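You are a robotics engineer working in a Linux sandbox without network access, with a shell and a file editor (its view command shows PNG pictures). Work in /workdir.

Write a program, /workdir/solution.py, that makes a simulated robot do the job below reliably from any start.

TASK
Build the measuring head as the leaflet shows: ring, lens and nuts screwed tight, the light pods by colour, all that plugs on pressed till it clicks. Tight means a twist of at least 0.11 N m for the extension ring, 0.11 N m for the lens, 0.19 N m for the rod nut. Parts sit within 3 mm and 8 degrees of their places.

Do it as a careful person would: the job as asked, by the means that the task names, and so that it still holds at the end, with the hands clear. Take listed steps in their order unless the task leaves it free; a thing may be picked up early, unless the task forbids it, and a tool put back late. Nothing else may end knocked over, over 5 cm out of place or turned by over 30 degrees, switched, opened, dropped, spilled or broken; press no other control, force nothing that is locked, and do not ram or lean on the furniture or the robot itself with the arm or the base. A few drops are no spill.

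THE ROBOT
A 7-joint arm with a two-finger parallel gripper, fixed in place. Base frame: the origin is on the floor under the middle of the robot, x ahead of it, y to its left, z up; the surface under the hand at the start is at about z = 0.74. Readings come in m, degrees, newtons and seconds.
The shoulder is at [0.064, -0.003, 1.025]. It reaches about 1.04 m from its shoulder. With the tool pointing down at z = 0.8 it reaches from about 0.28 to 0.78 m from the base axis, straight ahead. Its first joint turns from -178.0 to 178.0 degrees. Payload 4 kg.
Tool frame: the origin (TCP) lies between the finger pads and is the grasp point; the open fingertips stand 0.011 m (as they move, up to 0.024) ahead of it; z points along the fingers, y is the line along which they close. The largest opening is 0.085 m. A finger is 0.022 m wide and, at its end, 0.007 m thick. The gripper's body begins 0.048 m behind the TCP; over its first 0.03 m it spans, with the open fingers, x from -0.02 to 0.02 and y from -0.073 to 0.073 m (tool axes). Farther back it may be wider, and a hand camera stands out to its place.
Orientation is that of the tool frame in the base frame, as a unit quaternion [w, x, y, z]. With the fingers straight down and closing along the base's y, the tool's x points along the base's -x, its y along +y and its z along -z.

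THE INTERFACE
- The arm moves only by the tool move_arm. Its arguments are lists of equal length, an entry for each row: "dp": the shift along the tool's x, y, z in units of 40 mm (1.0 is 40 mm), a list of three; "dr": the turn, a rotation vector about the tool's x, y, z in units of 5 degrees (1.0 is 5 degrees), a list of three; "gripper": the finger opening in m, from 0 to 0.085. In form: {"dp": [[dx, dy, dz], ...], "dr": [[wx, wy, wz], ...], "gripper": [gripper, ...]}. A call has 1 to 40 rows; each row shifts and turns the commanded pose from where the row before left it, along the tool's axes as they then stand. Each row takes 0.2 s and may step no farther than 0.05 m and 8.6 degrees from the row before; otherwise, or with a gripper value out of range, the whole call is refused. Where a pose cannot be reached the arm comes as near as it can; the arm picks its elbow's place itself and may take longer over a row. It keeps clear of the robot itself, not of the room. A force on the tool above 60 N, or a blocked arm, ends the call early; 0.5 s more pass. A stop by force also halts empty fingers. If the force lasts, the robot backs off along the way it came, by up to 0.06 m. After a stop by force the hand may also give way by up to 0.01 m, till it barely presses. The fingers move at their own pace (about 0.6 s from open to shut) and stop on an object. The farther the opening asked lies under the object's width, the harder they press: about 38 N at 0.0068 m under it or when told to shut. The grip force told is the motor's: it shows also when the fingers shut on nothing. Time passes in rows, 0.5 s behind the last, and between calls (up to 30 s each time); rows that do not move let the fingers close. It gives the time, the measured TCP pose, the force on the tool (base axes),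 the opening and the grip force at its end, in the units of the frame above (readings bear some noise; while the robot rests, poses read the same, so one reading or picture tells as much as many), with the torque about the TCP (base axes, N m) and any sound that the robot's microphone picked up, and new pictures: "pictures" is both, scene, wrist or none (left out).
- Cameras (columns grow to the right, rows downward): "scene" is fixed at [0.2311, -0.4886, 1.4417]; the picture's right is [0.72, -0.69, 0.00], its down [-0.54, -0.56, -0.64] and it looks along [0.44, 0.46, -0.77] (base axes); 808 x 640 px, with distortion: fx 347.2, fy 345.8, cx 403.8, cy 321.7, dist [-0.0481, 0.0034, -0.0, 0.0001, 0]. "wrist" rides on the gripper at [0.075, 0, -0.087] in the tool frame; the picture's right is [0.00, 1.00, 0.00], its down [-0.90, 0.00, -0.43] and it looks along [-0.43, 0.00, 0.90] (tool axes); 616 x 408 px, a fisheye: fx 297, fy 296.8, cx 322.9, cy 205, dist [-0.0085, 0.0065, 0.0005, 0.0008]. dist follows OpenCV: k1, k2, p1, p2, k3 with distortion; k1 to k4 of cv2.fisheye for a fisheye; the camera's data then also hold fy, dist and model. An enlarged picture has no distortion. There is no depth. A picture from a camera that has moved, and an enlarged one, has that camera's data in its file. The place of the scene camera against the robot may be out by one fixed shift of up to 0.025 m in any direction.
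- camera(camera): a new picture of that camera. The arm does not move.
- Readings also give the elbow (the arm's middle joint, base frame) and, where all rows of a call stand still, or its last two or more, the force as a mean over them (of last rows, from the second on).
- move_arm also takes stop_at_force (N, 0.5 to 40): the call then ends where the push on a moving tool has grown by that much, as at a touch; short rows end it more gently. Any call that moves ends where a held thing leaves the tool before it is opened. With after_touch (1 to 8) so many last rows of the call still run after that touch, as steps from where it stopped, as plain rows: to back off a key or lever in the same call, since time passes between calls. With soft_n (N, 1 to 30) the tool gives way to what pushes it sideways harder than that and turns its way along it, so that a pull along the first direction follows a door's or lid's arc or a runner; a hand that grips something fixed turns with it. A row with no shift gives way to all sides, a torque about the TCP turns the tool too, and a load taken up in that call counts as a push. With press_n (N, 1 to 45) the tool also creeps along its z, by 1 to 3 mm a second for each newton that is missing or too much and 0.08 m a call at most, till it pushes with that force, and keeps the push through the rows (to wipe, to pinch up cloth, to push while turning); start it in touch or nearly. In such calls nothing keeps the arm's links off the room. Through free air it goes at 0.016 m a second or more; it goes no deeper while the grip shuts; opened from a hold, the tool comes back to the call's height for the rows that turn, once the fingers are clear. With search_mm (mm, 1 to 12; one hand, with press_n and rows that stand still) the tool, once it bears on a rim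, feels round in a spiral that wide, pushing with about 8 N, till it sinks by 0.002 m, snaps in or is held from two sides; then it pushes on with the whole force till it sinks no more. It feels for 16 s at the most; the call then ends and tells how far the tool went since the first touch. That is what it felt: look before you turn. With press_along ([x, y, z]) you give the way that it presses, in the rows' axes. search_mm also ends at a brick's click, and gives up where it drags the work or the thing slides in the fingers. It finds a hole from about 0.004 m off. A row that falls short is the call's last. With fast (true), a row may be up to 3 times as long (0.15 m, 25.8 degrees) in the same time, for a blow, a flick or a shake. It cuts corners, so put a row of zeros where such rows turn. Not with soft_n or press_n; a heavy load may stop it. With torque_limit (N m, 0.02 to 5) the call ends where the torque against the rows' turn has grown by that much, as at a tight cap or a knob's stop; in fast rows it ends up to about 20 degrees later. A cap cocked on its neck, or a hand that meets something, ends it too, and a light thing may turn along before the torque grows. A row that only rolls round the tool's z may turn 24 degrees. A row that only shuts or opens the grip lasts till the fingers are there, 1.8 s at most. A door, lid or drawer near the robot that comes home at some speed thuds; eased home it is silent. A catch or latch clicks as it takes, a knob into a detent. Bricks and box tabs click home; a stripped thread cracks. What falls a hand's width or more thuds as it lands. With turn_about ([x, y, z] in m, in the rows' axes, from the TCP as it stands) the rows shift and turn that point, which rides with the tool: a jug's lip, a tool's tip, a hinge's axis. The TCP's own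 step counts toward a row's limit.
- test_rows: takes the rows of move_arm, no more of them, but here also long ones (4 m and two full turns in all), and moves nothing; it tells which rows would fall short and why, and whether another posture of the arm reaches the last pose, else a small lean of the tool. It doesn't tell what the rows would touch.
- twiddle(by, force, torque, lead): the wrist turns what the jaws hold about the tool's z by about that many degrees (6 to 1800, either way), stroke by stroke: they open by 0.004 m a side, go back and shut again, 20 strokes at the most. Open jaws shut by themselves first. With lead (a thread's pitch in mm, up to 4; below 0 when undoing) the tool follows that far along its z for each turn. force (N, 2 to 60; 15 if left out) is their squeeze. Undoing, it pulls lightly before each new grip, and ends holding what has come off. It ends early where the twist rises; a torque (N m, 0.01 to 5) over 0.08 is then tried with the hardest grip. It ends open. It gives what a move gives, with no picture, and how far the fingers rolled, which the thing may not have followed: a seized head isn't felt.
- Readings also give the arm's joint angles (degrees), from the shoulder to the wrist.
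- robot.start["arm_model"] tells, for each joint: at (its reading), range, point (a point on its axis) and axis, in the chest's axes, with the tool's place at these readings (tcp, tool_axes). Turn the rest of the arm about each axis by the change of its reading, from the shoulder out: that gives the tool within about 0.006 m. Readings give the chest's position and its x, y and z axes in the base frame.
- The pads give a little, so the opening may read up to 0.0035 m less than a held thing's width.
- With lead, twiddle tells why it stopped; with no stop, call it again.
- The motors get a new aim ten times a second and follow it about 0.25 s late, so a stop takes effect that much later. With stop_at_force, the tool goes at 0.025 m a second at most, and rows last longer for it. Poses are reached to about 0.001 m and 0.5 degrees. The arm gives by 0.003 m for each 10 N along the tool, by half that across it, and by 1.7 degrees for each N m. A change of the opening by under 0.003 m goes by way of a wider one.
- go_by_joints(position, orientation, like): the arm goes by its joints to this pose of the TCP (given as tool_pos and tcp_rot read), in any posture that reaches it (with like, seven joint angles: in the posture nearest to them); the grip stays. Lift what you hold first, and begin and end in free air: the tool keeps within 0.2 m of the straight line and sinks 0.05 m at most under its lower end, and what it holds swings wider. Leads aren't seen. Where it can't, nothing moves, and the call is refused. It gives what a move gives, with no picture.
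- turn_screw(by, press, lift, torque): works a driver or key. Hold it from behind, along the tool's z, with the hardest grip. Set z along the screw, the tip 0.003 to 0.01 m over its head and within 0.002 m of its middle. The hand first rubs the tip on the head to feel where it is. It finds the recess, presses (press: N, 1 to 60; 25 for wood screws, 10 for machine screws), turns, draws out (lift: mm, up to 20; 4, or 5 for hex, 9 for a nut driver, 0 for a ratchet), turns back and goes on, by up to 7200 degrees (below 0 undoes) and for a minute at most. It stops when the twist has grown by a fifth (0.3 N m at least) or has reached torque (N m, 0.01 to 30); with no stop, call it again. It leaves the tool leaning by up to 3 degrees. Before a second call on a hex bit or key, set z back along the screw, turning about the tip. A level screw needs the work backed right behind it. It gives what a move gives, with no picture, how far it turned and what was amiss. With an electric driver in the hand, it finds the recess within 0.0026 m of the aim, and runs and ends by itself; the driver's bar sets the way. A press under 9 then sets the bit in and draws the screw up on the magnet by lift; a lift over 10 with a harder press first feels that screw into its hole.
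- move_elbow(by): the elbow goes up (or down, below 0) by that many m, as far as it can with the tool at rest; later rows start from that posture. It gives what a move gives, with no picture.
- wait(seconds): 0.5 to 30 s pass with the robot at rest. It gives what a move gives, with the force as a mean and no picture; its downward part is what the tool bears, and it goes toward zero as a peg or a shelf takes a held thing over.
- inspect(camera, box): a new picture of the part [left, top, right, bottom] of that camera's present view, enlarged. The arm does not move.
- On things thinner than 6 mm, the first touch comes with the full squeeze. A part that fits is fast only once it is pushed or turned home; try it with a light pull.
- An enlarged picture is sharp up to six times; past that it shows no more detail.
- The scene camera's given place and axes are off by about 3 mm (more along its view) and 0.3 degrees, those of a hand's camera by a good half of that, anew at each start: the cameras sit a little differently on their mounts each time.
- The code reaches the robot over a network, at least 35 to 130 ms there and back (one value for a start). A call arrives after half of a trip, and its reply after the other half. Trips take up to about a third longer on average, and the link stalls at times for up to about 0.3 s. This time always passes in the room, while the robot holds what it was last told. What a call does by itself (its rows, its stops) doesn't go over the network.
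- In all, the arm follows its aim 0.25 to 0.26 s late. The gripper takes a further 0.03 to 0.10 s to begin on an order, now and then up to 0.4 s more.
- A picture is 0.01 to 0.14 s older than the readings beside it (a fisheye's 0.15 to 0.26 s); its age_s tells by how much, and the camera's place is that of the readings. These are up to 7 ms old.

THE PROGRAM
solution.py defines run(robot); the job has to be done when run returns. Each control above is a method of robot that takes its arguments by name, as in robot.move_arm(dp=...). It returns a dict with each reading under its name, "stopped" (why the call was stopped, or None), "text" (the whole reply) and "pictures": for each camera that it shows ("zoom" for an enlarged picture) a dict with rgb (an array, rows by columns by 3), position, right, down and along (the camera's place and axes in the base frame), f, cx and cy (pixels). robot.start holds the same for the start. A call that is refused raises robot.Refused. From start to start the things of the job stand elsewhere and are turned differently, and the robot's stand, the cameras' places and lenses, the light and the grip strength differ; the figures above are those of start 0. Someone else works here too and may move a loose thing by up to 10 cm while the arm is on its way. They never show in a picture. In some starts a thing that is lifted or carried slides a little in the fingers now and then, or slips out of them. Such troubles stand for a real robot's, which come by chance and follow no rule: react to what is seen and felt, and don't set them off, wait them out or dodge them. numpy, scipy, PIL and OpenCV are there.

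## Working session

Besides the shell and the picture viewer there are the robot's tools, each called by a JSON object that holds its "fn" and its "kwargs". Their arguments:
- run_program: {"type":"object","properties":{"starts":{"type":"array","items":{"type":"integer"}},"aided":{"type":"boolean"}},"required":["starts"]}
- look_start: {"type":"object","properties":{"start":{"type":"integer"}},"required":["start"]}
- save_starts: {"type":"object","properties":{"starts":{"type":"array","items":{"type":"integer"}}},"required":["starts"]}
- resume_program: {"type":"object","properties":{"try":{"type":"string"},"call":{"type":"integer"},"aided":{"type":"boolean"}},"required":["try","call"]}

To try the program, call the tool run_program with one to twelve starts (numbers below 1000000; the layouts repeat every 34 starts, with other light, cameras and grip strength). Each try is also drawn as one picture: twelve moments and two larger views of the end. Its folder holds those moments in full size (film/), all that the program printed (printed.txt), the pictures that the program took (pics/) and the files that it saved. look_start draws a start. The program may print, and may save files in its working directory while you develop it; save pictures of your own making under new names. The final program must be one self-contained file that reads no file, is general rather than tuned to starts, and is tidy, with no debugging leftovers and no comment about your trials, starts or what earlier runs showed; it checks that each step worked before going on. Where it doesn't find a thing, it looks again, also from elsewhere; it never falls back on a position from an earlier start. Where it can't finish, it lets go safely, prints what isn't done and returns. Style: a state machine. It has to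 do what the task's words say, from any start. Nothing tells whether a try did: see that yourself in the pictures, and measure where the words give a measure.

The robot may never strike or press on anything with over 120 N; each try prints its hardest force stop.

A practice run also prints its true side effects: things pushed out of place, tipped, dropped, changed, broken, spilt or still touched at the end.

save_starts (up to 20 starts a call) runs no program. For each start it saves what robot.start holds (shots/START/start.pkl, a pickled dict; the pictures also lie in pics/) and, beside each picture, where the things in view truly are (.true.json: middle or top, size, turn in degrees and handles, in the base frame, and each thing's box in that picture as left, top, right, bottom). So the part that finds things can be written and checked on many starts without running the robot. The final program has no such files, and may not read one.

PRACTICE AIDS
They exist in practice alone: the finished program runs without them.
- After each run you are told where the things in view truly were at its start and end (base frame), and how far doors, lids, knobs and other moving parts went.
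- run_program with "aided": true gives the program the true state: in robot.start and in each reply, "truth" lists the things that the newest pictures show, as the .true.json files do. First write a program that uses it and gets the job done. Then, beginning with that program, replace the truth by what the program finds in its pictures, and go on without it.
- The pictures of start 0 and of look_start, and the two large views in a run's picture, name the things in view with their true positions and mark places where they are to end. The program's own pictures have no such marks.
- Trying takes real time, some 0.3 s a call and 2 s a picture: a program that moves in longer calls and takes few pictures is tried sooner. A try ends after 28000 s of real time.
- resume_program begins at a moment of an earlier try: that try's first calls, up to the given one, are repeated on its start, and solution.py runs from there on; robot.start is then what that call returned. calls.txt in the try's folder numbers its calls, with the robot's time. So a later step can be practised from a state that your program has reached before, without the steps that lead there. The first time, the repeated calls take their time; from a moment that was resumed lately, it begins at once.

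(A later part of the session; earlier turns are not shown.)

```bash
cd /workdir && ls && for f in src/*.py; do echo "#### $f"; cat $f; done
```

```text
d1.py
d2.py
d3.py
dev.py
devlog.py
dims.pkl
dims.py
geo.py
mk.sh
mount2.npy
mount2.pkl
pics
runs
sheet.py
shots
solution.py
src
start0
t1.py
v
x1.py
xlib.py
#### src/a_geometry.py
"""Builds the measuring head of the leaflet.

Lengths are in mm and angles in degrees. A pose is a 4x4 matrix. A part's own frame has its origin in the middle of
its underside, with z up. All measuring is done with the hand camera, by fitting the known shapes to enlarged pictures.
"""
from dataclasses import dataclass, field

import cv2
import numpy as np
from scipy.spatial.transform import Rotation

TABLE = 740.0


# ---------------------------------------------------------------- poses

def shift(x=0.0, y=0.0, z=0.0):
    pose = np.eye(4)
    pose[:3, 3] = x, y, z
    return pose


def turn(x=0.0, y=0.0, z=0.0):
    """The turn by this rotation vector."""
    pose = np.eye(4)
    pose[:3, :3] = Rotation.from_rotvec([x, y, z], degrees=True).as_matrix()
    return pose


def nudge(step):
    return shift(*step[:3]) @ turn(*step[3:])


def inverse(pose):
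    return np.linalg.inv(pose)


def apply(pose, points):
    return np.asarray(points, float) @ pose[:3, :3].T + pose[:3, 3]


def rotation_vector(pose):
    return Rotation.from_matrix(pose[:3, :3]).as_rotvec(degrees=True)


def wrap(angle, period=360.0):
    return (angle + period / 2) % period - period / 2


def yaw_of(pose):
    return np.degrees(np.arctan2(pose[1, 0], pose[0, 0]))


def lean_of(pose):
    """The angle between a pose's z axis and the upward direction."""
    return np.degrees(np.arccos(np.clip(pose[2, 2], -1, 1)))


def standing(x, y, z, yaw=0.0):
    return shift(x, y, z) @ turn(z=yaw)


def gap(one, other):
    """The level distance between two poses."""
    return float(np.hypot(*(one[:2, 3] - other[:2, 3])))


def heading(angle):
    return np.array([np.cos(np.radians(angle)), np.sin(np.radians(angle)), 0.0])


# ---------------------------------------------------------------- shapes

@dataclass(frozen=True)
class Disc:
    """An upright cylinder. One without height is a round mark on a face."""
    r: float
    z0: float
    z1: float
    colour: str = ""
    x: float = 0.0
    y: float = 0.0

    def edges(self, eye, count):
        """Points on the rims and on the outline as seen from the eye, and the direction of the edge at each."""
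        a = (np.arange(count) + 0.5) * 2 * np.pi / count
        ring = np.stack([self.x + self.r * np.cos(a), self.y + self.r * np.sin(a), 0 * a], 1)
        along = np.stack([-np.sin(a), np.cos(a), 0 * a], 1)
        points, ways = [ring + [0, 0, self.z1]], [along]
        if self.z1 > self.z0:
            points.append(ring + [0, 0, self.z0])
            ways.append(along)
            away = np.hypot(eye[0] - self.x, eye[1] - self.y)
            rows = int(count * min(0.5, (self.z1 - self.z0) / (6 * self.r + 20)))
            for side in (-1, 1):
                b = np.arctan2(eye[1] - self.y, eye[0] - self.x) + side * np.arccos(min(1.0, self.r / away))
                z = self.z0 + (self.z1 - self.z0) * (np.arange(rows) + 0.5) / max(rows, 1)
                points.append(np.stack([0 * z + self.x + self.r * np.cos(b), 0 * z + self.y + self.r * np.sin(b), z], 1))
                ways.append(np.tile([0.0, 0.0, 1.0], (rows, 1)))
        return np.vstack(points), np.vstack(ways)

    def span(self, start, way, inset):
        """Where the lines start + t * way enter and leave the solid."""
        p, d = start[..., :2] - [self.x, self.y], way[..., :2]
        a, b = (d * d).sum(-1) + 1e-12, (p * d).sum(-1)
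        square = b * b - a * ((p * p).sum(-1) - (self.r - inset) ** 2)
        root = np.sqrt(np.maximum(square, 0))
        low, high = slab(start[..., 2], way[..., 2], self.z0 + inset, self.z1 - inset)
        return np.maximum(low, (-b - root) / a), np.where(square > 0, np.minimum(high, (root - b) / a), -np.inf)

    def skin(self, pitch):
        a = np.linspace(0, 2 * np.pi, int(2 * np.pi * self.r / pitch) + 4, endpoint=False)
        return np.array([[self.x + self.r * np.cos(b), self.y + self.r * np.sin(b), z]
                         for z in np.linspace(self.z0, self.z1, int((self.z1 - self.z0) / pitch) + 2) for b in a])


@dataclass(frozen=True)
class Block:
    """A box. One without height is a rectangular mark on a face."""
    length: float
    width: float
    z0: float
    z1: float
    colour: str = ""
    x: float = 0.0
    y: float = 0.0

    def corners(self):
        return np.array([[self.x + i * self.length / 2, self.y + j * self.width / 2, z]
                         for z in (self.z1, self.z0) for i, j in ((-1, -1), (1, -1), (1, 1), (-1, 1))])

    def edges(self, eye, count):
        corners = self.corners()
        pairs = [(k, (k + 1) % 4) for k in range(4)]
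        if self.z1 > self.z0:
            pairs += [(4 + k, 4 + (k + 1) % 4) for k in range(4)] + [(k, k + 4) for k in range(4)]
        points, ways = [], []
        for i, j in pairs:
            line = corners[j] - corners[i]
            size = np.linalg.norm(line)
            rows = int(count * min(0.5, size / 80))
            points.append(corners[i] + line * (0.06 + 0.88 * (np.arange(rows)[:, None] + 0.5) / max(rows, 1)))
            ways.append(np.tile(line / size, (rows, 1)))
        return np.vstack(points), np.vstack(ways)

    def span(self, start, way, inset):
        bounds = ((self.x - self.length / 2, self.x + self.length / 2),
                  (self.y - self.width / 2, self.y + self.width / 2), (self.z0, self.z1))
        spans = [slab(start[..., k], way[..., k], a + inset, b - inset) for k, (a, b) in enumerate(bounds)]
        return np.max([s[0] for s in spans], 0), np.min([s[1] for s in spans], 0)

    def skin(self, pitch):
        axes = [np.linspace(a, b, int((b - a) / pitch) + 2) for a, b in zip(self.corners()[4], self.corners()[2])]
        grid = np.stack(np.meshgrid(*axes, indexing="ij"), -1)
        outer = np.ones(grid.shape[:3], bool)
        outer[1:-1, 1:-1, :-1] = False
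        return grid[outer]


def slab(start, way, low, high):
    way = np.where(np.abs(way) < 1e-12, 1e-12, way)
    a, b = (low - start) / way, (high - start) / way
    return np.minimum(a, b), np.maximum(a, b)


def solids(shape):
    return [s for s in shape if s.z1 > s.z0]


def hidden(points, eye, shape, inset=0.3):
    """Which of the points the shape hides from the eye."""
    result = np.zeros(len(points), bool)
    for solid in solids(shape):
        if solid.z1 - solid.z0 > 2 * inset:
            enter, leave = solid.span(points, eye - points, inset)
            result |= (enter < leave) & (leave > 0) & (enter < 1)
    return result
#### src/b_parts.py


# ---------------------------------------------------------------- the things of the job

PLATE_TOP = 12.0
ROD_TOP = 100.0
RODS = ((-82.0, 8.0), (82.0, 8.0))
LASER_PINS = ((-52.0, -46.0), (52.0, -46.0))
POD_PINS = ((-33.0, -17.0), (33.0, -17.0), (33.0, 17.0), (-33.0, 17.0))

# The base plate's frame lies on the table under the camera's header, x along the rods, y to the back.
PLATE_SLAB = (Block(216, 112, 0, PLATE_TOP, "grey", y=-12),
              *(Block(24, 20, 0, 5, x=x, y=-12) for x in (-120, 120)))
PLATE_FITTINGS = (Block(15.66, 15.66, PLATE_TOP, 16.9, "black"), Block(25.66, 6.7, PLATE_TOP, 16.9, "black", y=-46),
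                  *(Disc(3.4, PLATE_TOP, 20, "gold", x, y) for x, y in LASER_PINS),
                  *(Disc(3.8, PLATE_TOP, 98.6, "", x, y) for x, y in RODS))
PLATE = PLATE_SLAB + PLATE_FITTINGS


def pod_shape(colour):
    return Disc(8.85, 0, 14, colour), Disc(6.35, 15.3, 15.3, "grey"), Disc(5.6, 15.3, 15.3, "grey")


SHAPES = {
    "camera": (Block(35.8, 35.8, 0, 24, "blue"), Disc(15.7, 24, 30, "grey"), Disc(13.4, 30, 30, "blue")),
    "ring": (Disc(12.6, 0, 4, "gold"), Disc(15.7, 4, 16, "gold"), Disc(13.4, 16, 16)),
    "lens": (Disc(12.6, 0, 4.5), Disc(15.9, 4.5, 30.4, "black"), Disc(12.9, 30.4, 35.4, "black"), Disc(10.5, 37, 37)),
    "filter": (Disc(15.65, 0, 11, "grey"), Disc(13.15, 11, 11, "purple")),
    "laser": (Disc(6.9, 0, 16, "black"), Disc(6.9, 16, 25, "gold"), Disc(6.9, 25, 31, "black"),
              Disc(6.9, 31, 40.5, "gold"), Disc(5.5, 42, 42, "gold"), Disc(2.4, 42, 42, "red")),
    "driver": (Block(43.8, 19.8, 0, 12, "green"), *(Block(1.7, 15.8, 12, 18, x=5 * k) for k in range(-3, 4))),
    "tube": (Disc(7.75, 0, 70, "grey"), Disc(4.9, 70, 70)),
    "nut": (Disc(12.75, 0, 14.5, "red"), Disc(4.35, 14.5, 14.5)),
    "pod": pod_shape(""),
    "bridge": (Block(191.8, 57.6, 0, 10, "black"), Disc(19, 10, 10, "table"),
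               *(Disc(4.65, 10, 10, "", x, y) for x, y in RODS),
               *(Block(40, 8, 10, 10, "gold", x, -23) for x in (-72, 72)),
               *(Disc(r, 10, 10, "", x, y) for r in (11.6, 6.8) for x, y in POD_PINS),
               *(Disc(2.9, 10, 16, "", x, y) for x, y in POD_PINS)),
}
#### src/c_hand.py


# ---------------------------------------------------------------- the hand and its reach

WIDEST = 85.0
DOWN = turn(x=180)
MOUNT = shift(75, 0, -88) @ turn(y=-25.5) @ turn(z=90)
SHOULDER = np.array([60.0, 0.0, 1025.0])


def fingertip(opening):
    """How far the fingertips stand ahead of the TCP."""
    return np.sqrt(57.5 ** 2 - (opening / 2 - 5.5) ** 2) - 33


def hand_shape(opening):
    """Boxes that enclose the hand, in the tool frame."""
    tip, inner = fingertip(opening), opening / 2
    elbow = 66 + max(0.0, inner - 20) / 2
    finger = ((22, inner, inner + 8, tip - 38, tip), (15, inner, inner + 15, tip - 42, tip - 5),
              (30, inner + 2, inner + 35, tip - 60, tip - 38), (36, 0, inner + 18, -85, tip - 50),
              (28, inner + 15, (inner + 35 + elbow) / 2, -70, tip - 50), (28, 20, elbow, -97, tip - 72))
    shape = [Block(depth, far - near, z0, z1, y=side * (near + far) / 2)
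             for depth, near, far, z0, z1 in finger for side in (-1, 1)]
    return shape + [Block(40, 86, -100, -51), Block(78, 78, -310, -100), Block(24, 36, -123, -84, x=-44),
                    Block(70, 36, -128, -84, x=68), Block(50, 92, -172, -133, x=57)]
#### src/d_vision.py


# ---------------------------------------------------------------- pictures and edge fitting

class View:
    """An undistorted picture of the hand camera, with the camera's pose."""

    def __init__(self, picture, opening, mount_error):
        self.rgb, self.f = picture["rgb"], picture["f"]
        self.middle = np.array([picture["cx"], picture["cy"]])
        axes = np.stack([picture["right"], picture["down"], picture["along"]], 1)
        self.given = shift(*np.asarray(picture["position"]) * 1000)
        self.given[:3, :3] = Rotation.from_matrix(axes).as_matrix()
        self.pose = self.given @ nudge(mount_error)
        self.tool = self.given @ inverse(MOUNT)
        self.blinds = [(hand_shape(opening)[:13], self.tool)]
        self.tone = np.sqrt(self.rgb.astype(np.float32) + 10)
        self.smooth = cv2.GaussianBlur(self.tone, (0, 0), 1.1)

    @property
    def eye(self):
        return self.pose[:3, 3]

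    def project(self, points, pose=None):
        pose = self.pose if pose is None else pose
        seen = (points - pose[:3, 3]) @ pose[:3, :3]
        return self.middle + self.f * seen[..., :2] / np.maximum(seen[..., 2:], 1.0)

    def on_level(self, pixels, z):
        """Where the rays of these pixels meet the level z."""
        flat = (np.asarray(pixels, float) - self.middle) / self.f
        rays = np.concatenate([flat, np.ones(flat.shape[:-1] + (1,))], -1) @ self.pose[:3, :3].T
        return self.eye + rays * (z - self.eye[2]) / np.minimum(rays[..., 2:], -1e-3)

    def inside(self, pixels, margin=3):
        return ((pixels >= margin) & (pixels <= np.array(self.rgb.shape[1::-1]) - 1 - margin)).all(-1)

    def shows(self, points):
        """Which points lie in the picture with nothing known in front of them."""
        result = self.inside(self.project(points))
        for shape, pose in self.blinds:
            back = inverse(pose)
            result &= ~hidden(apply(back, points), apply(back, self.eye), shape, -0.3)
        return result

    def scale(self, point):
        """Pixels per mm at a point."""
        return self.f / max(20.0, (point - self.eye) @ self.pose[:3, 2])

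    def slopes(self, blur):
        """The products of the colour gradients (uu, uv, vv), scaled so that a step gives about its height."""
        smooth = cv2.GaussianBlur(self.tone, (0, 0), blur)
        du, dv = (cv2.Sobel(smooth, cv2.CV_32F, k, 1 - k, scale=np.hypot(blur, 1.2) / 3.2) for k in (1, 0))
        return np.stack([(du * du).sum(2), (du * dv).sum(2), (dv * dv).sum(2)], 2)


def visible_edges(shape, pose, view, count=40):
    """Points on the edges that the view shows, and their directions, in the shape's frame."""
    eye = apply(inverse(pose), view.eye)
    points, ways = (np.vstack(found) for found in zip(*(s.edges(eye, count) for s in shape)))
    keep = ~hidden(points, eye, shape) & view.shows(apply(pose, points))
    return points[keep], ways[keep]


def normals(view, points, ways):
    along = view.project(points + 0.1 * ways) - view.project(points)
    return along[..., ::-1] * [1, -1] / (np.linalg.norm(along, axis=-1, keepdims=True) + 1e-9)


def lookup(image, pixels):
    u, v = (np.clip(np.rint(pixels[..., k]), 0, image.shape[1 - k] - 1).astype(int) for k in (0, 1))
    return image[v, u]


def place(poses, points):
    """The points under each of many poses."""
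    return points @ poses[:, :3, :3].transpose(0, 2, 1) + poses[:, None, :3, 3]


def edge_scores(view, slopes, poses, points, ways):
    """For each pose, from 0 to 1: how well the picture has edges along those of the shape."""
    world = place(poses, points)
    across = normals(view, world, ways @ poses[:, :3, :3].transpose(0, 2, 1))
    g = lookup(slopes, view.project(world))
    square = g[..., 0] * across[..., 0] ** 2 + 2 * g[..., 1] * across.prod(-1) + g[..., 2] * across[..., 1] ** 2
    strength = np.sqrt(np.maximum(square, 0))
    straight = square / (g[..., 0] + g[..., 2] + 1e-3)
    return (straight ** 2 * strength / (strength + 1.5)).mean(1)


def steps_within(ranges, pitches):
    """A grid of small moves (three shifts, three turns), as poses."""
    axes = [np.linspace(-r, r, 2 * int(np.ceil(r / p)) + 1) if r else [0.0] for r, p in zip(ranges, pitches)]
    grid = np.stack(np.meshgrid(*axes, indexing="ij"), -1).reshape(-1, 6)
    poses = np.tile(np.eye(4), (len(grid), 1, 1))
    poses[:, :3, 3] = grid[:, :3]
    poses[:, :3, :3] = Rotation.from_rotvec(grid[:, 3:], degrees=True).as_matrix()
    return poses


def radius_of(shape):
    return max(np.hypot(abs(s.x) + s.length / 2, abs(s.y) + s.width / 2) if isinstance(s, Block)
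               else np.hypot(s.x, s.y) + s.r for s in shape)


def align(shape, pose, views, ranges, axes=None, pitch=0.5):
    """The pose within these ranges at which the shape's edges meet those of the pictures best.

    The moves are taken along the axes of the pose `axes` and about its origin."""
    axes = pose if axes is None else axes
    swing = np.degrees(pitch / max(radius_of(shape), 15)) * 1.5
    poses = axes @ steps_within(ranges, [pitch] * 3 + [swing] * 3) @ inverse(axes) @ pose
    total = np.zeros(len(poses))
    for view in views:
        points, ways = visible_edges(shape, pose, view, 20)
        if len(points):
            slopes = view.slopes(max(1.0, 0.5 * pitch * view.scale(pose[:3, 3])))
            total += len(points) * np.concatenate([edge_scores(view, slopes, poses[k:k + 2000], points, ways)
                                                   for k in range(0, len(poses), 2000)])
    return poses[np.argmax(total)]


def nearest_edges(view, pixels, across, reach):
    """How far along each normal the clearest edge lies, and how much it counts."""
    steps = np.arange(-reach - 1, reach + 1.01, 0.5)
    grid = (pixels[:, None] + steps[:, None] * across[:, None]).astype(np.float32)
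    profile = cv2.remap(view.smooth, grid[..., 0], grid[..., 1], cv2.INTER_LINEAR, borderMode=cv2.BORDER_REPLICATE)
    strength = np.linalg.norm(profile[:, 2:] - profile[:, :-2], axis=2)
    before, here, after = strength[:, :-2], strength[:, 1:-1], strength[:, 2:]
    merit = np.where((here >= before) & (here >= after), here, 0) * np.exp(-(steps[2:-2] / reach) ** 2)
    rows, best = np.arange(len(pixels)), merit.argmax(1)
    a, b, c = before[rows, best], here[rows, best], after[rows, best]
    offset = steps[2:-2][best] + np.clip(0.25 * (a - c) / np.minimum(a - 2 * b + c, -1e-6), -0.5, 0.5)
    return offset, np.where(merit[rows, best] > 0, np.clip((b - 0.08) / 0.5, 0, 1), 0)


def fit(shape, pose, views, spread, axes=None, mount_error=None):
    """Refines a pose by the edges in the views. Gives the pose and the share of the edges that were found.

    spread holds how far each of the six moves (along `axes`) is expected to go. With mount_error, that
    array is refined as well, and the views are corrected by it."""
    axes = pose if axes is None else axes
    held = inverse(axes) @ pose
    spread = np.concatenate([spread, [0] * 6 if mount_error is None else [2, 2, 2, 0.3, 0.3, 0.3]]).astype(float)
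    free = np.flatnonzero(spread)
    state = np.concatenate([np.zeros(6), np.zeros(6) if mount_error is None else mount_error])

    def seen(state, view, points):
        camera = view.pose if mount_error is None else view.given @ nudge(state[6:])
        return view.project(apply(axes @ nudge(state[:6]) @ held, points), camera)

    share = 0.0
    for reach_mm in (0.9, 0.7, 0.5, 0.4, 0.3, 0.3):
        slopes, offsets, weights, widths = [], [], [], []
        for view in views:
            points, ways = visible_edges(shape, pose, view)
            if not len(points):
                continue
            pixels = seen(state, view, points)
            across = normals(view, apply(pose, points), ways @ pose[:3, :3].T)
            reach = max(2.0, round(2 * reach_mm * view.scale(pose[:3, 3])) / 2)
            offset, weight = nearest_edges(view, pixels, across, reach)
            slopes.append(np.stack([((seen(state + 1e-3 * np.eye(12)[k], view, points) - pixels) * across).sum(1) / 1e-3
                                    for k in free], 1))
            offsets.append(offset)
            weights.append(weight)
            widths.append(np.full(len(points), 0.4 * reach))
        if not slopes:
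            return pose, 0.0
        slope, offset, weight, width = map(np.concatenate, (slopes, offsets, weights, widths))
        prior, step = np.diag(spread[free] ** -2.0), np.zeros(len(free))
        for _ in range(6):
            trust = weight / (1 + ((offset - slope @ step) / width) ** 2) / width ** 2 / 10
            step = np.linalg.solve(slope.T @ (slope * trust[:, None]) + prior,
                                   slope.T @ (trust * offset) - prior @ state[free])
        state[free] += step
        pose = axes @ nudge(state[:6]) @ held
        share = float(np.mean((weight > 0.1) & (np.abs(offset - slope @ step) < 1.5 * width)))
        if mount_error is not None:
            mount_error[:] = state[6:]
            for view in views:
                view.pose = view.given @ nudge(mount_error)
    return pose, share
#### src/f_arm.py


# ---------------------------------------------------------------- moving the arm

def azimuth(point):
    return np.degrees(np.arctan2(point[1] - SHOULDER[1], point[0] - SHOULDER[0]))


def tool_pose(point, yaw, tilt=(0.0, 0.0, 0.0)):
    """The tool pointing down with its x axis at this yaw, then tilted by a level rotation vector."""
    return shift(*point) @ turn(*tilt) @ turn(z=yaw) @ DOWN


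def yaw_and_tilt(tool):
    axis = np.cross([0, 0, -1], tool[:3, 2])
    tilt = axis / (np.linalg.norm(axis) + 1e-12) * (180 - lean_of(tool))
    return yaw_of(turn(*-tilt) @ tool), tilt


def between(start, end, share):
    pose = start @ turn(*share * rotation_vector(inverse(start) @ end))
    pose[:3, 3] = start[:3, 3] + share * (end[:3, 3] - start[:3, 3])
    return pose


class Arm:
    """Moves to poses in the base frame, and takes pictures of given places."""

    def __init__(self, robot):
        self.robot = robot
        self.lens = robot.start["pictures"].get("wrist") or robot.camera(camera="wrist")["pictures"]["wrist"]
        self.mount_error = np.zeros(6)
        self.grip = 1000 * min(robot.start["width"], 0.085)
        self.note(robot.start)

    def note(self, reply, aim=None):
        """Takes in a reply. Without an aim that was reached, the commanded pose is taken from the readings."""
        self.reply = reply
        w, x, y, z = reply["tcp_rot"]
        self.pose = shift(*np.asarray(reply["tool_pos"]) * 1000)
        self.pose[:3, :3] = Rotation.from_quat([x, y, z, w]).as_matrix()
        self.width = 1000 * reply["width"]
        self.force = np.asarray(reply["contact_force"], float)
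        self.aim = self.pose if aim is None else aim
        return reply

    def rows(self, waypoints, step, swing):
        poses = [self.aim]
        for goal in waypoints:
            start = poses[-1]
            count = int(np.ceil(max(np.linalg.norm(goal[:3, 3] - start[:3, 3]) / step,
                                    np.linalg.norm(rotation_vector(inverse(start) @ goal)) / swing, 1e-9)))
            poses += [between(start, goal, (k + 1) / count) for k in range(count)]
        return poses

    def move(self, *waypoints, step=45.0, swing=8.4, rest=0, **options):
        """Goes through the waypoints on straight lines. Tells why it was stopped, or None."""
        poses = self.rows(waypoints, step, swing)
        poses += [poses[-1]] * rest
        for first in range(0, len(poses) - 1, 40):
            chunk = poses[first:first + 41]
            moves = [inverse(a) @ b for a, b in zip(chunk, chunk[1:])]
            reply = self.robot.move_arm(dp=[np.round(m[:3, 3] / 40, 7).tolist() for m in moves],
                                        dr=[np.round(rotation_vector(m) / 5, 7).tolist() for m in moves],
                                        gripper=[float(self.grip) / 1000] * len(moves), **options)
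            free = not reply["stopped"] and "press_n" not in options and "soft_n" not in options
            self.note(reply, chunk[-1] if free else None)
            if reply["stopped"]:
                return reply["stopped"]
        return None

    def settle(self, goal, within=0.6, tries=3):
        """Goes to a pose in free air and corrects what the readings show to be left."""
        for attempt in range(tries):
            stopped = self.move(goal, rest=2)
            if stopped:
                return stopped
            left = inverse(goal) @ self.pose
            if np.linalg.norm(left[:3, 3]) < within and np.linalg.norm(rotation_vector(left)) < 0.7:
                break
            self.aim = between(self.aim, self.pose, 0.8 / (attempt + 1))
        return None

    def set_grip(self, opening, rest=1):
        self.grip = float(np.clip(opening, 0, WIDEST))
        return self.move(rest=rest)

    def arc(self, goal):
        """Waypoints round the shoulder to a pose, with the wrist turning the way that its stop leaves open."""
        ends = []
        for pose in (self.aim, goal):
            yaw, tilt = yaw_and_tilt(pose)
            angle = azimuth(pose[:3, 3])
            ends.append(np.array([angle, np.hypot(*(pose[:2, 3] - SHOULDER[:2])), pose[2, 3], wrap(yaw - angle),
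                                  *apply(turn(z=-angle), tilt)]))
        change = ends[1] - ends[0]
        count = int(np.ceil(max(np.linalg.norm(goal[:3, 3] - self.aim[:3, 3]) / 40,
                                (abs(change[0] + change[3]) + np.linalg.norm(change[4:])) / 8, 1)))
        path = [ends[0] + change * (k + 1) / count for k in range(count)]
        return [tool_pose(SHOULDER * [1, 1, 0] + r * heading(a) + [0, 0, z], a + roll, apply(turn(z=a), tilt))
                for a, r, z, roll, *tilt in path]

    def unfold(self, goal):
        """Goes to a pose by the joints, into the posture with the elbow up."""
        angle = azimuth(goal[:3, 3])
        x, y, z, w = Rotation.from_matrix(goal[:3, :3]).as_quat()
        like = [angle, 25, 0, 80, 0, 70, wrap(yaw_and_tilt(goal)[0] - angle)]
        self.note(self.robot.go_by_joints(position=(goal[:3, 3] / 1000).tolist(),
                                          orientation=[float(v) for v in (w, x, y, z)],
                                          like=[float(v) for v in like]))

    def look(self, point, size):
        """An enlarged picture that takes in about this many mm round a point."""
        seen = apply(inverse(self.pose @ MOUNT), point)
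        aside = np.hypot(*seen[:2]) + 1e-9
        angle = np.arctan2(aside, seen[2])
        bent = angle * np.polyval([*self.lens["dist"][::-1], 1.0], angle ** 2)
        middle = np.array([self.lens["cx"], self.lens["cy"]]) + self.lens["f"] * bent * seen[:2] / aside
        half = max(45.0, self.lens["f"] * np.arctan2(size / 2, np.linalg.norm(seen)))
        limit = np.array(self.lens["rgb"].shape[1::-1])
        middle = np.clip(middle, 10, limit - 10)
        box = [*np.maximum(middle - half, 0), *np.minimum(middle + half, limit)]
        picture = self.robot.inspect(camera="wrist", box=[int(v) for v in box])["pictures"]["zoom"]
        return View(picture, self.width, self.mount_error)
```

```bash
cd /workdir && cat mk.sh devlog.py dev.py sheet.py geo.py; ls runs shots | head -80; cat shots/2/pics/000_wrist.true.json | head -60
```

```text
cat src/[a-f]_*.py devlog.py $1 > solution.py

np.set_printoptions(suppress=True,precision=2,linewidth=200)
_L=open('log.txt','w')
def log(*a): print(*a,file=_L,flush=True)
def state(arm,tag=''):
    r=arm.reply; extra={k:v for k,v in r.items() if k not in ('text','time','tool_pos','tcp_rot','contact_force','wrist_torque','width','gripper_force','joint angles','elbow','chest position','chest axes','truth','pictures','arm_model') and v is not None}
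    log(tag,'t',r['time'],arm.pose[:3,3],'lean %.1f'%(180-lean_of(arm.pose)),'F',arm.force,'T',r['wrist_torque'],'w %.1f'%arm.width,r['gripper_force'],extra or '')
import glob, json, pickle, sys, time
exec(''.join(open(f).read() for f in sorted(glob.glob('/workdir/src/[a-z]_*.py'))))
from geo import load
np.set_printoptions(suppress=True,precision=2,linewidth=170)
def overlay(view,things,gamma=0.7,count=30):
    im=(255*(view.rgb[...,::-1]/255.)**gamma).astype(np.uint8).copy()
    for shape,pose in things:
        P,_=visible_edges(shape,pose,view,count)
        for p in view.project(apply(pose,P)): cv2.circle(im,(int(p[0]*16),int(p[1]*16)),18,(255,0,255),-1,cv2.LINE_AA,4)
    return im
def grid(ims,cols,out,scale=1.0):
    ims=[cv2.resize(i,None,fx=scale,fy=scale,interpolation=cv2.INTER_AREA) for i in ims]; ims+=[ims[0]*0]*(-len(ims)%cols)
    cv2.imwrite(out,np.vstack([np.hstack(ims[k:k+cols]) for k in range(0,len(ims),cols)]))
import sys, cv2, numpy as np
def sheet(files, cols, out, scale=1.0, crop=None):
    ims=[]
    for f in files:
        im=cv2.imread(f)
        if crop: im=im[crop[1]:crop[3],crop[0]:crop[2]]
        if scale!=1: im=cv2.resize(im,None,fx=scale,fy=scale,interpolation=cv2.INTER_AREA if scale<1 else cv2.INTER_CUBIC)
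        im=im.copy()
        cv2.putText(im,f[-34:],(4,14),cv2.FONT_HERSHEY_SIMPLEX,0.45,(0,255,255),1)
        ims.append(im)
    h=max(i.shape[0] for i in ims); w=max(i.shape[1] for i in ims)
    rows=(len(ims)+cols-1)//cols
    S=np.zeros((rows*h,cols*w,3),np.uint8)
    for k,i in enumerate(ims):
        S[(k//cols)*h:(k//cols)*h+i.shape[0],(k%cols)*w:(k%cols)*w+i.shape[1]]=i
    cv2.imwrite(out,S)
if __name__=='__main__':
    sheet(sys.argv[4:],int(sys.argv[2]),sys.argv[1],float(sys.argv[3]))
import json, cv2, numpy as np
def load(p):
    p=p[:-4] if p.endswith('.png') else p
    d=json.load(open(p+'.json')); d={k:(np.array(v,float) if isinstance(v,list) else v) for k,v in d.items()}
    d['rgb']=cv2.imread(p+'.png')[...,::-1].copy()
    return d
def ray(c,u,v):
    x=(u-c['cx'])/c['f']; y=(v-c['cy'])/c.get('fy',c['f'])
    d=x*c['right']+y*c['down']+c['along']
    return d/np.linalg.norm(d)
def at_z(c,u,v,z):
    d=ray(c,u,v); return c['position']+d*(z-c['position'][2])/d[2]
def tri(obs):
    A=np.zeros((3,3));b=np.zeros(3)
    for c,u,v in obs:
        d=ray(c,u,v);M=np.eye(3)-np.outer(d,d);A+=M;b+=M@c['position']
    return np.linalg.solve(A,b)
runs:
003_start2
004_start2
005_start2
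006_start2
007_start2
008_start2
009_start2
010_start2
011_start2
012_start2

shots:
0
1
10
11
12
13
14
15
16
17
18
19
2
20
21
22
23
24
25
26
27
28
29
3
30
31
32
33
4
5
6
7
8
9
{"time_s": 0.0, "things": [{"name": "spacer tube", "centre": [0.616, 0.175, 0.785], "size": [0.016, 0.016, 0.07], "yaw": -102.0, "tilt": 0, "foot_top_z": [0.75, 0.82], "box": [514, 236, 540, 265]}, {"name": "spacer tube", "centre": [0.606, 0.13, 0.785], "size": [0.016, 0.016, 0.07], "yaw": -102.0, "tilt": 0, "foot_top_z": [0.75, 0.82], "box": [499, 233, 525, 262]}, {"name": "light bridge", "centre": [0.671, -0.535, 0.748], "size": [0.192, 0.058, 0.017], "yaw": 102.0, "tilt": 0, "foot_top_z": [0.74, 0.757], "box": [133, 241, 210, 286]}, {"name": "camera", "centre": [0.301, 0.0, 0.755], "size": [0.036, 0.036, 0.03], "yaw": 54.0, "tilt": 0, "foot_top_z": [0.74, 0.77], "box": [452, 48, 492, 87]}, {"name": "extension ring", "centre": [0.371, -0.09, 0.748], "size": [0.032, 0.032, 0.016], "yaw": 135.0, "tilt": 0, "foot_top_z": [0.74, 0.756], "box": [403, 94, 428, 119]}, {"name": "lens", "centre": [0.503, 0.091, 0.758], "size": [0.032, 0.032, 0.037], "yaw": -9.0, "tilt": 0, "foot_top_z": [0.74, 0.777], "box": [490, 179, 513, 202]}, {"name": "filter", "centre": [0.575, -0.129, 0.745], "size": [0.032, 0.032, 0.011], "yaw": 162.0, "tilt": 0, "foot_top_z": [0.74, 0.751], "box": [370, 215, 389, 234]}, {"name": "line laser", "centre": [0.482, 0.017, 0.761], "size": [0.014, 0.014, 0.042], "yaw": 178.0, "tilt": 0, "foot_top_z": [0.74, 0.782], "box": [462, 171, 480, 187]}, {"name": "line laser", "centre": [0.392, -0.206, 0.761], "size": [0.014, 0.014, 0.042], "yaw": -52.0, "tilt": 0, "foot_top_z": [0.74, 0.782], "box": [333, 112, 344, 125]}, {"name": "light driver", "centre": [0.475, -0.019, 0.749], "size": [0.044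, 0.02, 0.018], "yaw": 168.0, "tilt": 0, "foot_top_z": [0.74, 0.758], "box": [438, 156, 459, 187]}, {"name": "rod nut", "centre": [0.401, -0.269, 0.747], "size": [0.026, 0.026, 0.015], "yaw": -115.0, "tilt": 0, "foot_top_z": [0.74, 0.755], "box": [285, 114, 304, 133]}, {"name": "rod nut", "centre": [0.519, -0.393, 0.747], "size": [0.026, 0.026, 0.015], "yaw": -28.0, "tilt": 0, "foot_top_z": [0.74, 0.755], "box": [216, 188, 233, 205]}, {"name": "light pod", "centre": [0.355, -0.473, 0.747], "size": [0.018, 0.018, 0.015], "yaw": 109.0, "tilt": 0, "foot_top_z": [0.74, 0.755], "box": [162, 97, 176, 110]}, {"name": "light pod", "centre": [0.352, -0.36, 0.747], "size": [0.018, 0.018, 0.015], "yaw": -112.0, "tilt": 0, "foot_top_z": [0.74, 0.755], "box": [226, 88, 241, 101]}, {"name": "light pod", "centre": [0.498, -0.451, 0.747], "size": [0.018, 0.018, 0.015], "yaw": 11.0, "tilt": 0, "foot_top_z": [0.74, 0.755], "box": [185, 179, 199, 192]}, {"name": "light pod", "centre": [0.582, -0.291, 0.747], "size": [0.018, 0.018, 0.015], "yaw": 28.0, "tilt": 0, "foot_top_z": [0.74, 0.755], "box": [281, 222, 293, 235]}]}
```

View /workdir/start0/pics/000_scene.png

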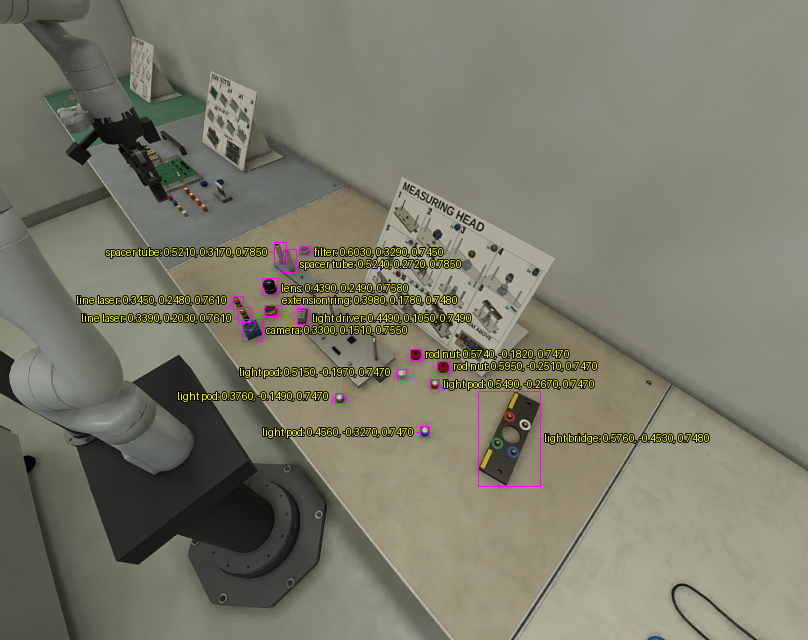

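```bash
cd /workdir && ls runs/006_start2/pics/*.png | head -50; ls runs/010_start2/pics/*.png | head -40; cat x1.py; cat shots/2/pics/000_scene.true.json; ls v
```

```text
runs/006_start2/pics/000_scene.png
runs/006_start2/pics/000_wrist.png
runs/006_start2/pics/005_zoom.png
runs/006_start2/pics/006_zoom.png
runs/006_start2/pics/010_zoom.png
runs/006_start2/pics/011_zoom.png
runs/006_start2/pics/015_zoom.png
runs/006_start2/pics/016_zoom.png
runs/006_start2/pics/021_zoom.png
runs/006_start2/pics/026_zoom.png
runs/006_start2/pics/031_zoom.png
runs/006_start2/pics/036_zoom.png
runs/006_start2/pics/041_zoom.png
runs/006_start2/pics/046_zoom.png
runs/006_start2/pics/051_zoom.png
runs/006_start2/pics/056_zoom.png
runs/006_start2/pics/061_zoom.png
runs/006_start2/pics/066_zoom.png
runs/006_start2/pics/071_zoom.png
runs/006_start2/pics/076_zoom.png
runs/006_start2/pics/081_zoom.png
runs/006_start2/pics/086_zoom.png
runs/006_start2/pics/091_zoom.png
runs/006_start2/pics/096_zoom.png
runs/006_start2/pics/101_zoom.png
runs/006_start2/pics/105_zoom.png
runs/006_start2/pics/110_zoom.png
runs/006_start2/pics/115_zoom.png
runs/006_start2/pics/118_zoom.png
runs/006_start2/pics/121_zoom.png
runs/010_start2/pics/000_scene.png
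runs/010_start2/pics/000_wrist.png
runs/010_start2/pics/004_zoom.png
runs/010_start2/pics/005_zoom.png
runs/010_start2/pics/007_zoom.png
runs/010_start2/pics/008_zoom.png
runs/010_start2/pics/011_zoom.png
runs/010_start2/pics/012_zoom.png
runs/010_start2/pics/014_zoom.png
runs/010_start2/pics/015_zoom.png
runs/010_start2/pics/017_zoom.png
runs/010_start2/pics/018_zoom.png
runs/010_start2/pics/021_zoom.png
runs/010_start2/pics/022_zoom.png
runs/010_start2/pics/024_zoom.png
runs/010_start2/pics/025_zoom.png
runs/010_start2/pics/028_zoom.png
runs/010_start2/pics/029_zoom.png
runs/010_start2/pics/031_zoom.png
runs/010_start2/pics/032_zoom.png
runs/010_start2/pics/035_zoom.png
runs/010_start2/pics/036_zoom.png
runs/010_start2/pics/038_zoom.png
runs/010_start2/pics/039_zoom.png
runs/010_start2/pics/043_zoom.png
runs/010_start2/pics/045_zoom.png
runs/010_start2/pics/048_zoom.png
runs/010_start2/pics/050_zoom.png
def run(robot):
    arm=Arm(robot)
    arm.unfold(tool_pose([480,17,950],0))
    def e(tag): log(tag,'err world',arm.pose[:3,3]-arm.aim[:3,3],rotation_vector(inverse(arm.aim)@arm.pose),arm.reply['joint angles'],arm.reply['time'])
    for rest in (5,0):
        for k in range(2):
            for z in (850,950):
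                arm.move(tool_pose([480,17,z],0),rest=rest); e(f'z{z} rest{rest}')
                if rest==0: arm.move(rest=3); e('   zero')
    arm.aim=arm.pose
    for yaw in (90,0,-90,0):
        arm.move(tool_pose([480,17,950],yaw),rest=4); e(f'yaw{yaw}')
    arm.aim=arm.pose
    for p in ([700,17,950],[480,17,950],[400,-300,950],[480,17,950]):
        arm.move(tool_pose(p,0),rest=4); e(f'{p}')
{"time_s": 0.0, "things": [{"name": "spacer tube", "centre": [0.616, 0.175, 0.785], "size": [0.016, 0.016, 0.07], "yaw": -102.0, "tilt": 0, "foot_top_z": [0.75, 0.82], "box": [218, 255, 234, 285]}, {"name": "spacer tube", "centre": [0.606, 0.13, 0.785], "size": [0.016, 0.016, 0.07], "yaw": -102.0, "tilt": 0, "foot_top_z": [0.75, 0.82], "box": [232, 261, 247, 291]}, {"name": "light bridge", "centre": [0.671, -0.535, 0.748], "size": [0.192, 0.058, 0.017], "yaw": 102.0, "tilt": 0, "foot_top_z": [0.74, 0.757], "box": [500, 336, 610, 377]}, {"name": "camera", "centre": [0.301, 0.0, 0.755], "size": [0.036, 0.036, 0.03], "yaw": 54.0, "tilt": 0, "foot_top_z": [0.74, 0.77], "box": [164, 390, 196, 424]}, {"name": "extension ring", "centre": [0.371, -0.09, 0.748], "size": [0.032, 0.032, 0.016], "yaw": 135.0, "tilt": 0, "foot_top_z": [0.74, 0.756], "box": [241, 385, 263, 404]}, {"name": "lens", "centre": [0.503, 0.091, 0.758], "size": [0.032, 0.032, 0.037], "yaw": -9.0, "tilt": 0, "foot_top_z": [0.74, 0.777], "box": [214, 307, 233, 329]}, {"name": "filter", "centre": [0.575, -0.129, 0.745], "size": [0.032, 0.032, 0.011], "yaw": 162.0, "tilt": 0, "foot_top_z": [0.74, 0.751], "box": [328, 323, 344, 337]}, {"name": "line laser", "centre": [0.482, 0.017, 0.761], "size": [0.014, 0.014, 0.042], "yaw": 178.0, "tilt": 0, "foot_top_z": [0.74, 0.782], "box": [237, 323, 250, 343]}, {"name": "line laser",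 "centre": [0.392, -0.206, 0.761], "size": [0.014, 0.014, 0.042], "yaw": -52.0, "tilt": 0, "foot_top_z": [0.74, 0.782], "box": [311, 392, 323, 416]}, {"name": "light driver", "centre": [0.475, -0.019, 0.749], "size": [0.044, 0.02, 0.018], "yaw": 168.0, "tilt": 0, "foot_top_z": [0.74, 0.758], "box": [245, 335, 272, 356]}, {"name": "rod nut", "centre": [0.401, -0.269, 0.747], "size": [0.026, 0.026, 0.015], "yaw": -115.0, "tilt": 0, "foot_top_z": [0.74, 0.755], "box": [347, 408, 364, 425]}, {"name": "rod nut", "centre": [0.519, -0.393, 0.747], "size": [0.026, 0.026, 0.015], "yaw": -28.0, "tilt": 0, "foot_top_z": [0.74, 0.755], "box": [446, 381, 463, 397]}, {"name": "light pod", "centre": [0.355, -0.473, 0.747], "size": [0.018, 0.018, 0.015], "yaw": 109.0, "tilt": 0, "foot_top_z": [0.74, 0.755], "box": [466, 483, 480, 501]}, {"name": "light pod", "centre": [0.352, -0.36, 0.747], "size": [0.018, 0.018, 0.015], "yaw": -112.0, "tilt": 0, "foot_top_z": [0.74, 0.755], "box": [390, 456, 402, 472]}, {"name": "light pod", "centre": [0.498, -0.451, 0.747], "size": [0.018, 0.018, 0.015], "yaw": 11.0, "tilt": 0, "foot_top_z": [0.74, 0.755], "box": [479, 403, 491, 417]}, {"name": "light pod", "centre": [0.582, -0.291, 0.747], "size": [0.018, 0.018, 0.015], "yaw": 28.0, "tilt": 0, "foot_top_z": [0.74, 0.755], "box": [408, 344, 418, 355]}]}a.png
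b.png
```

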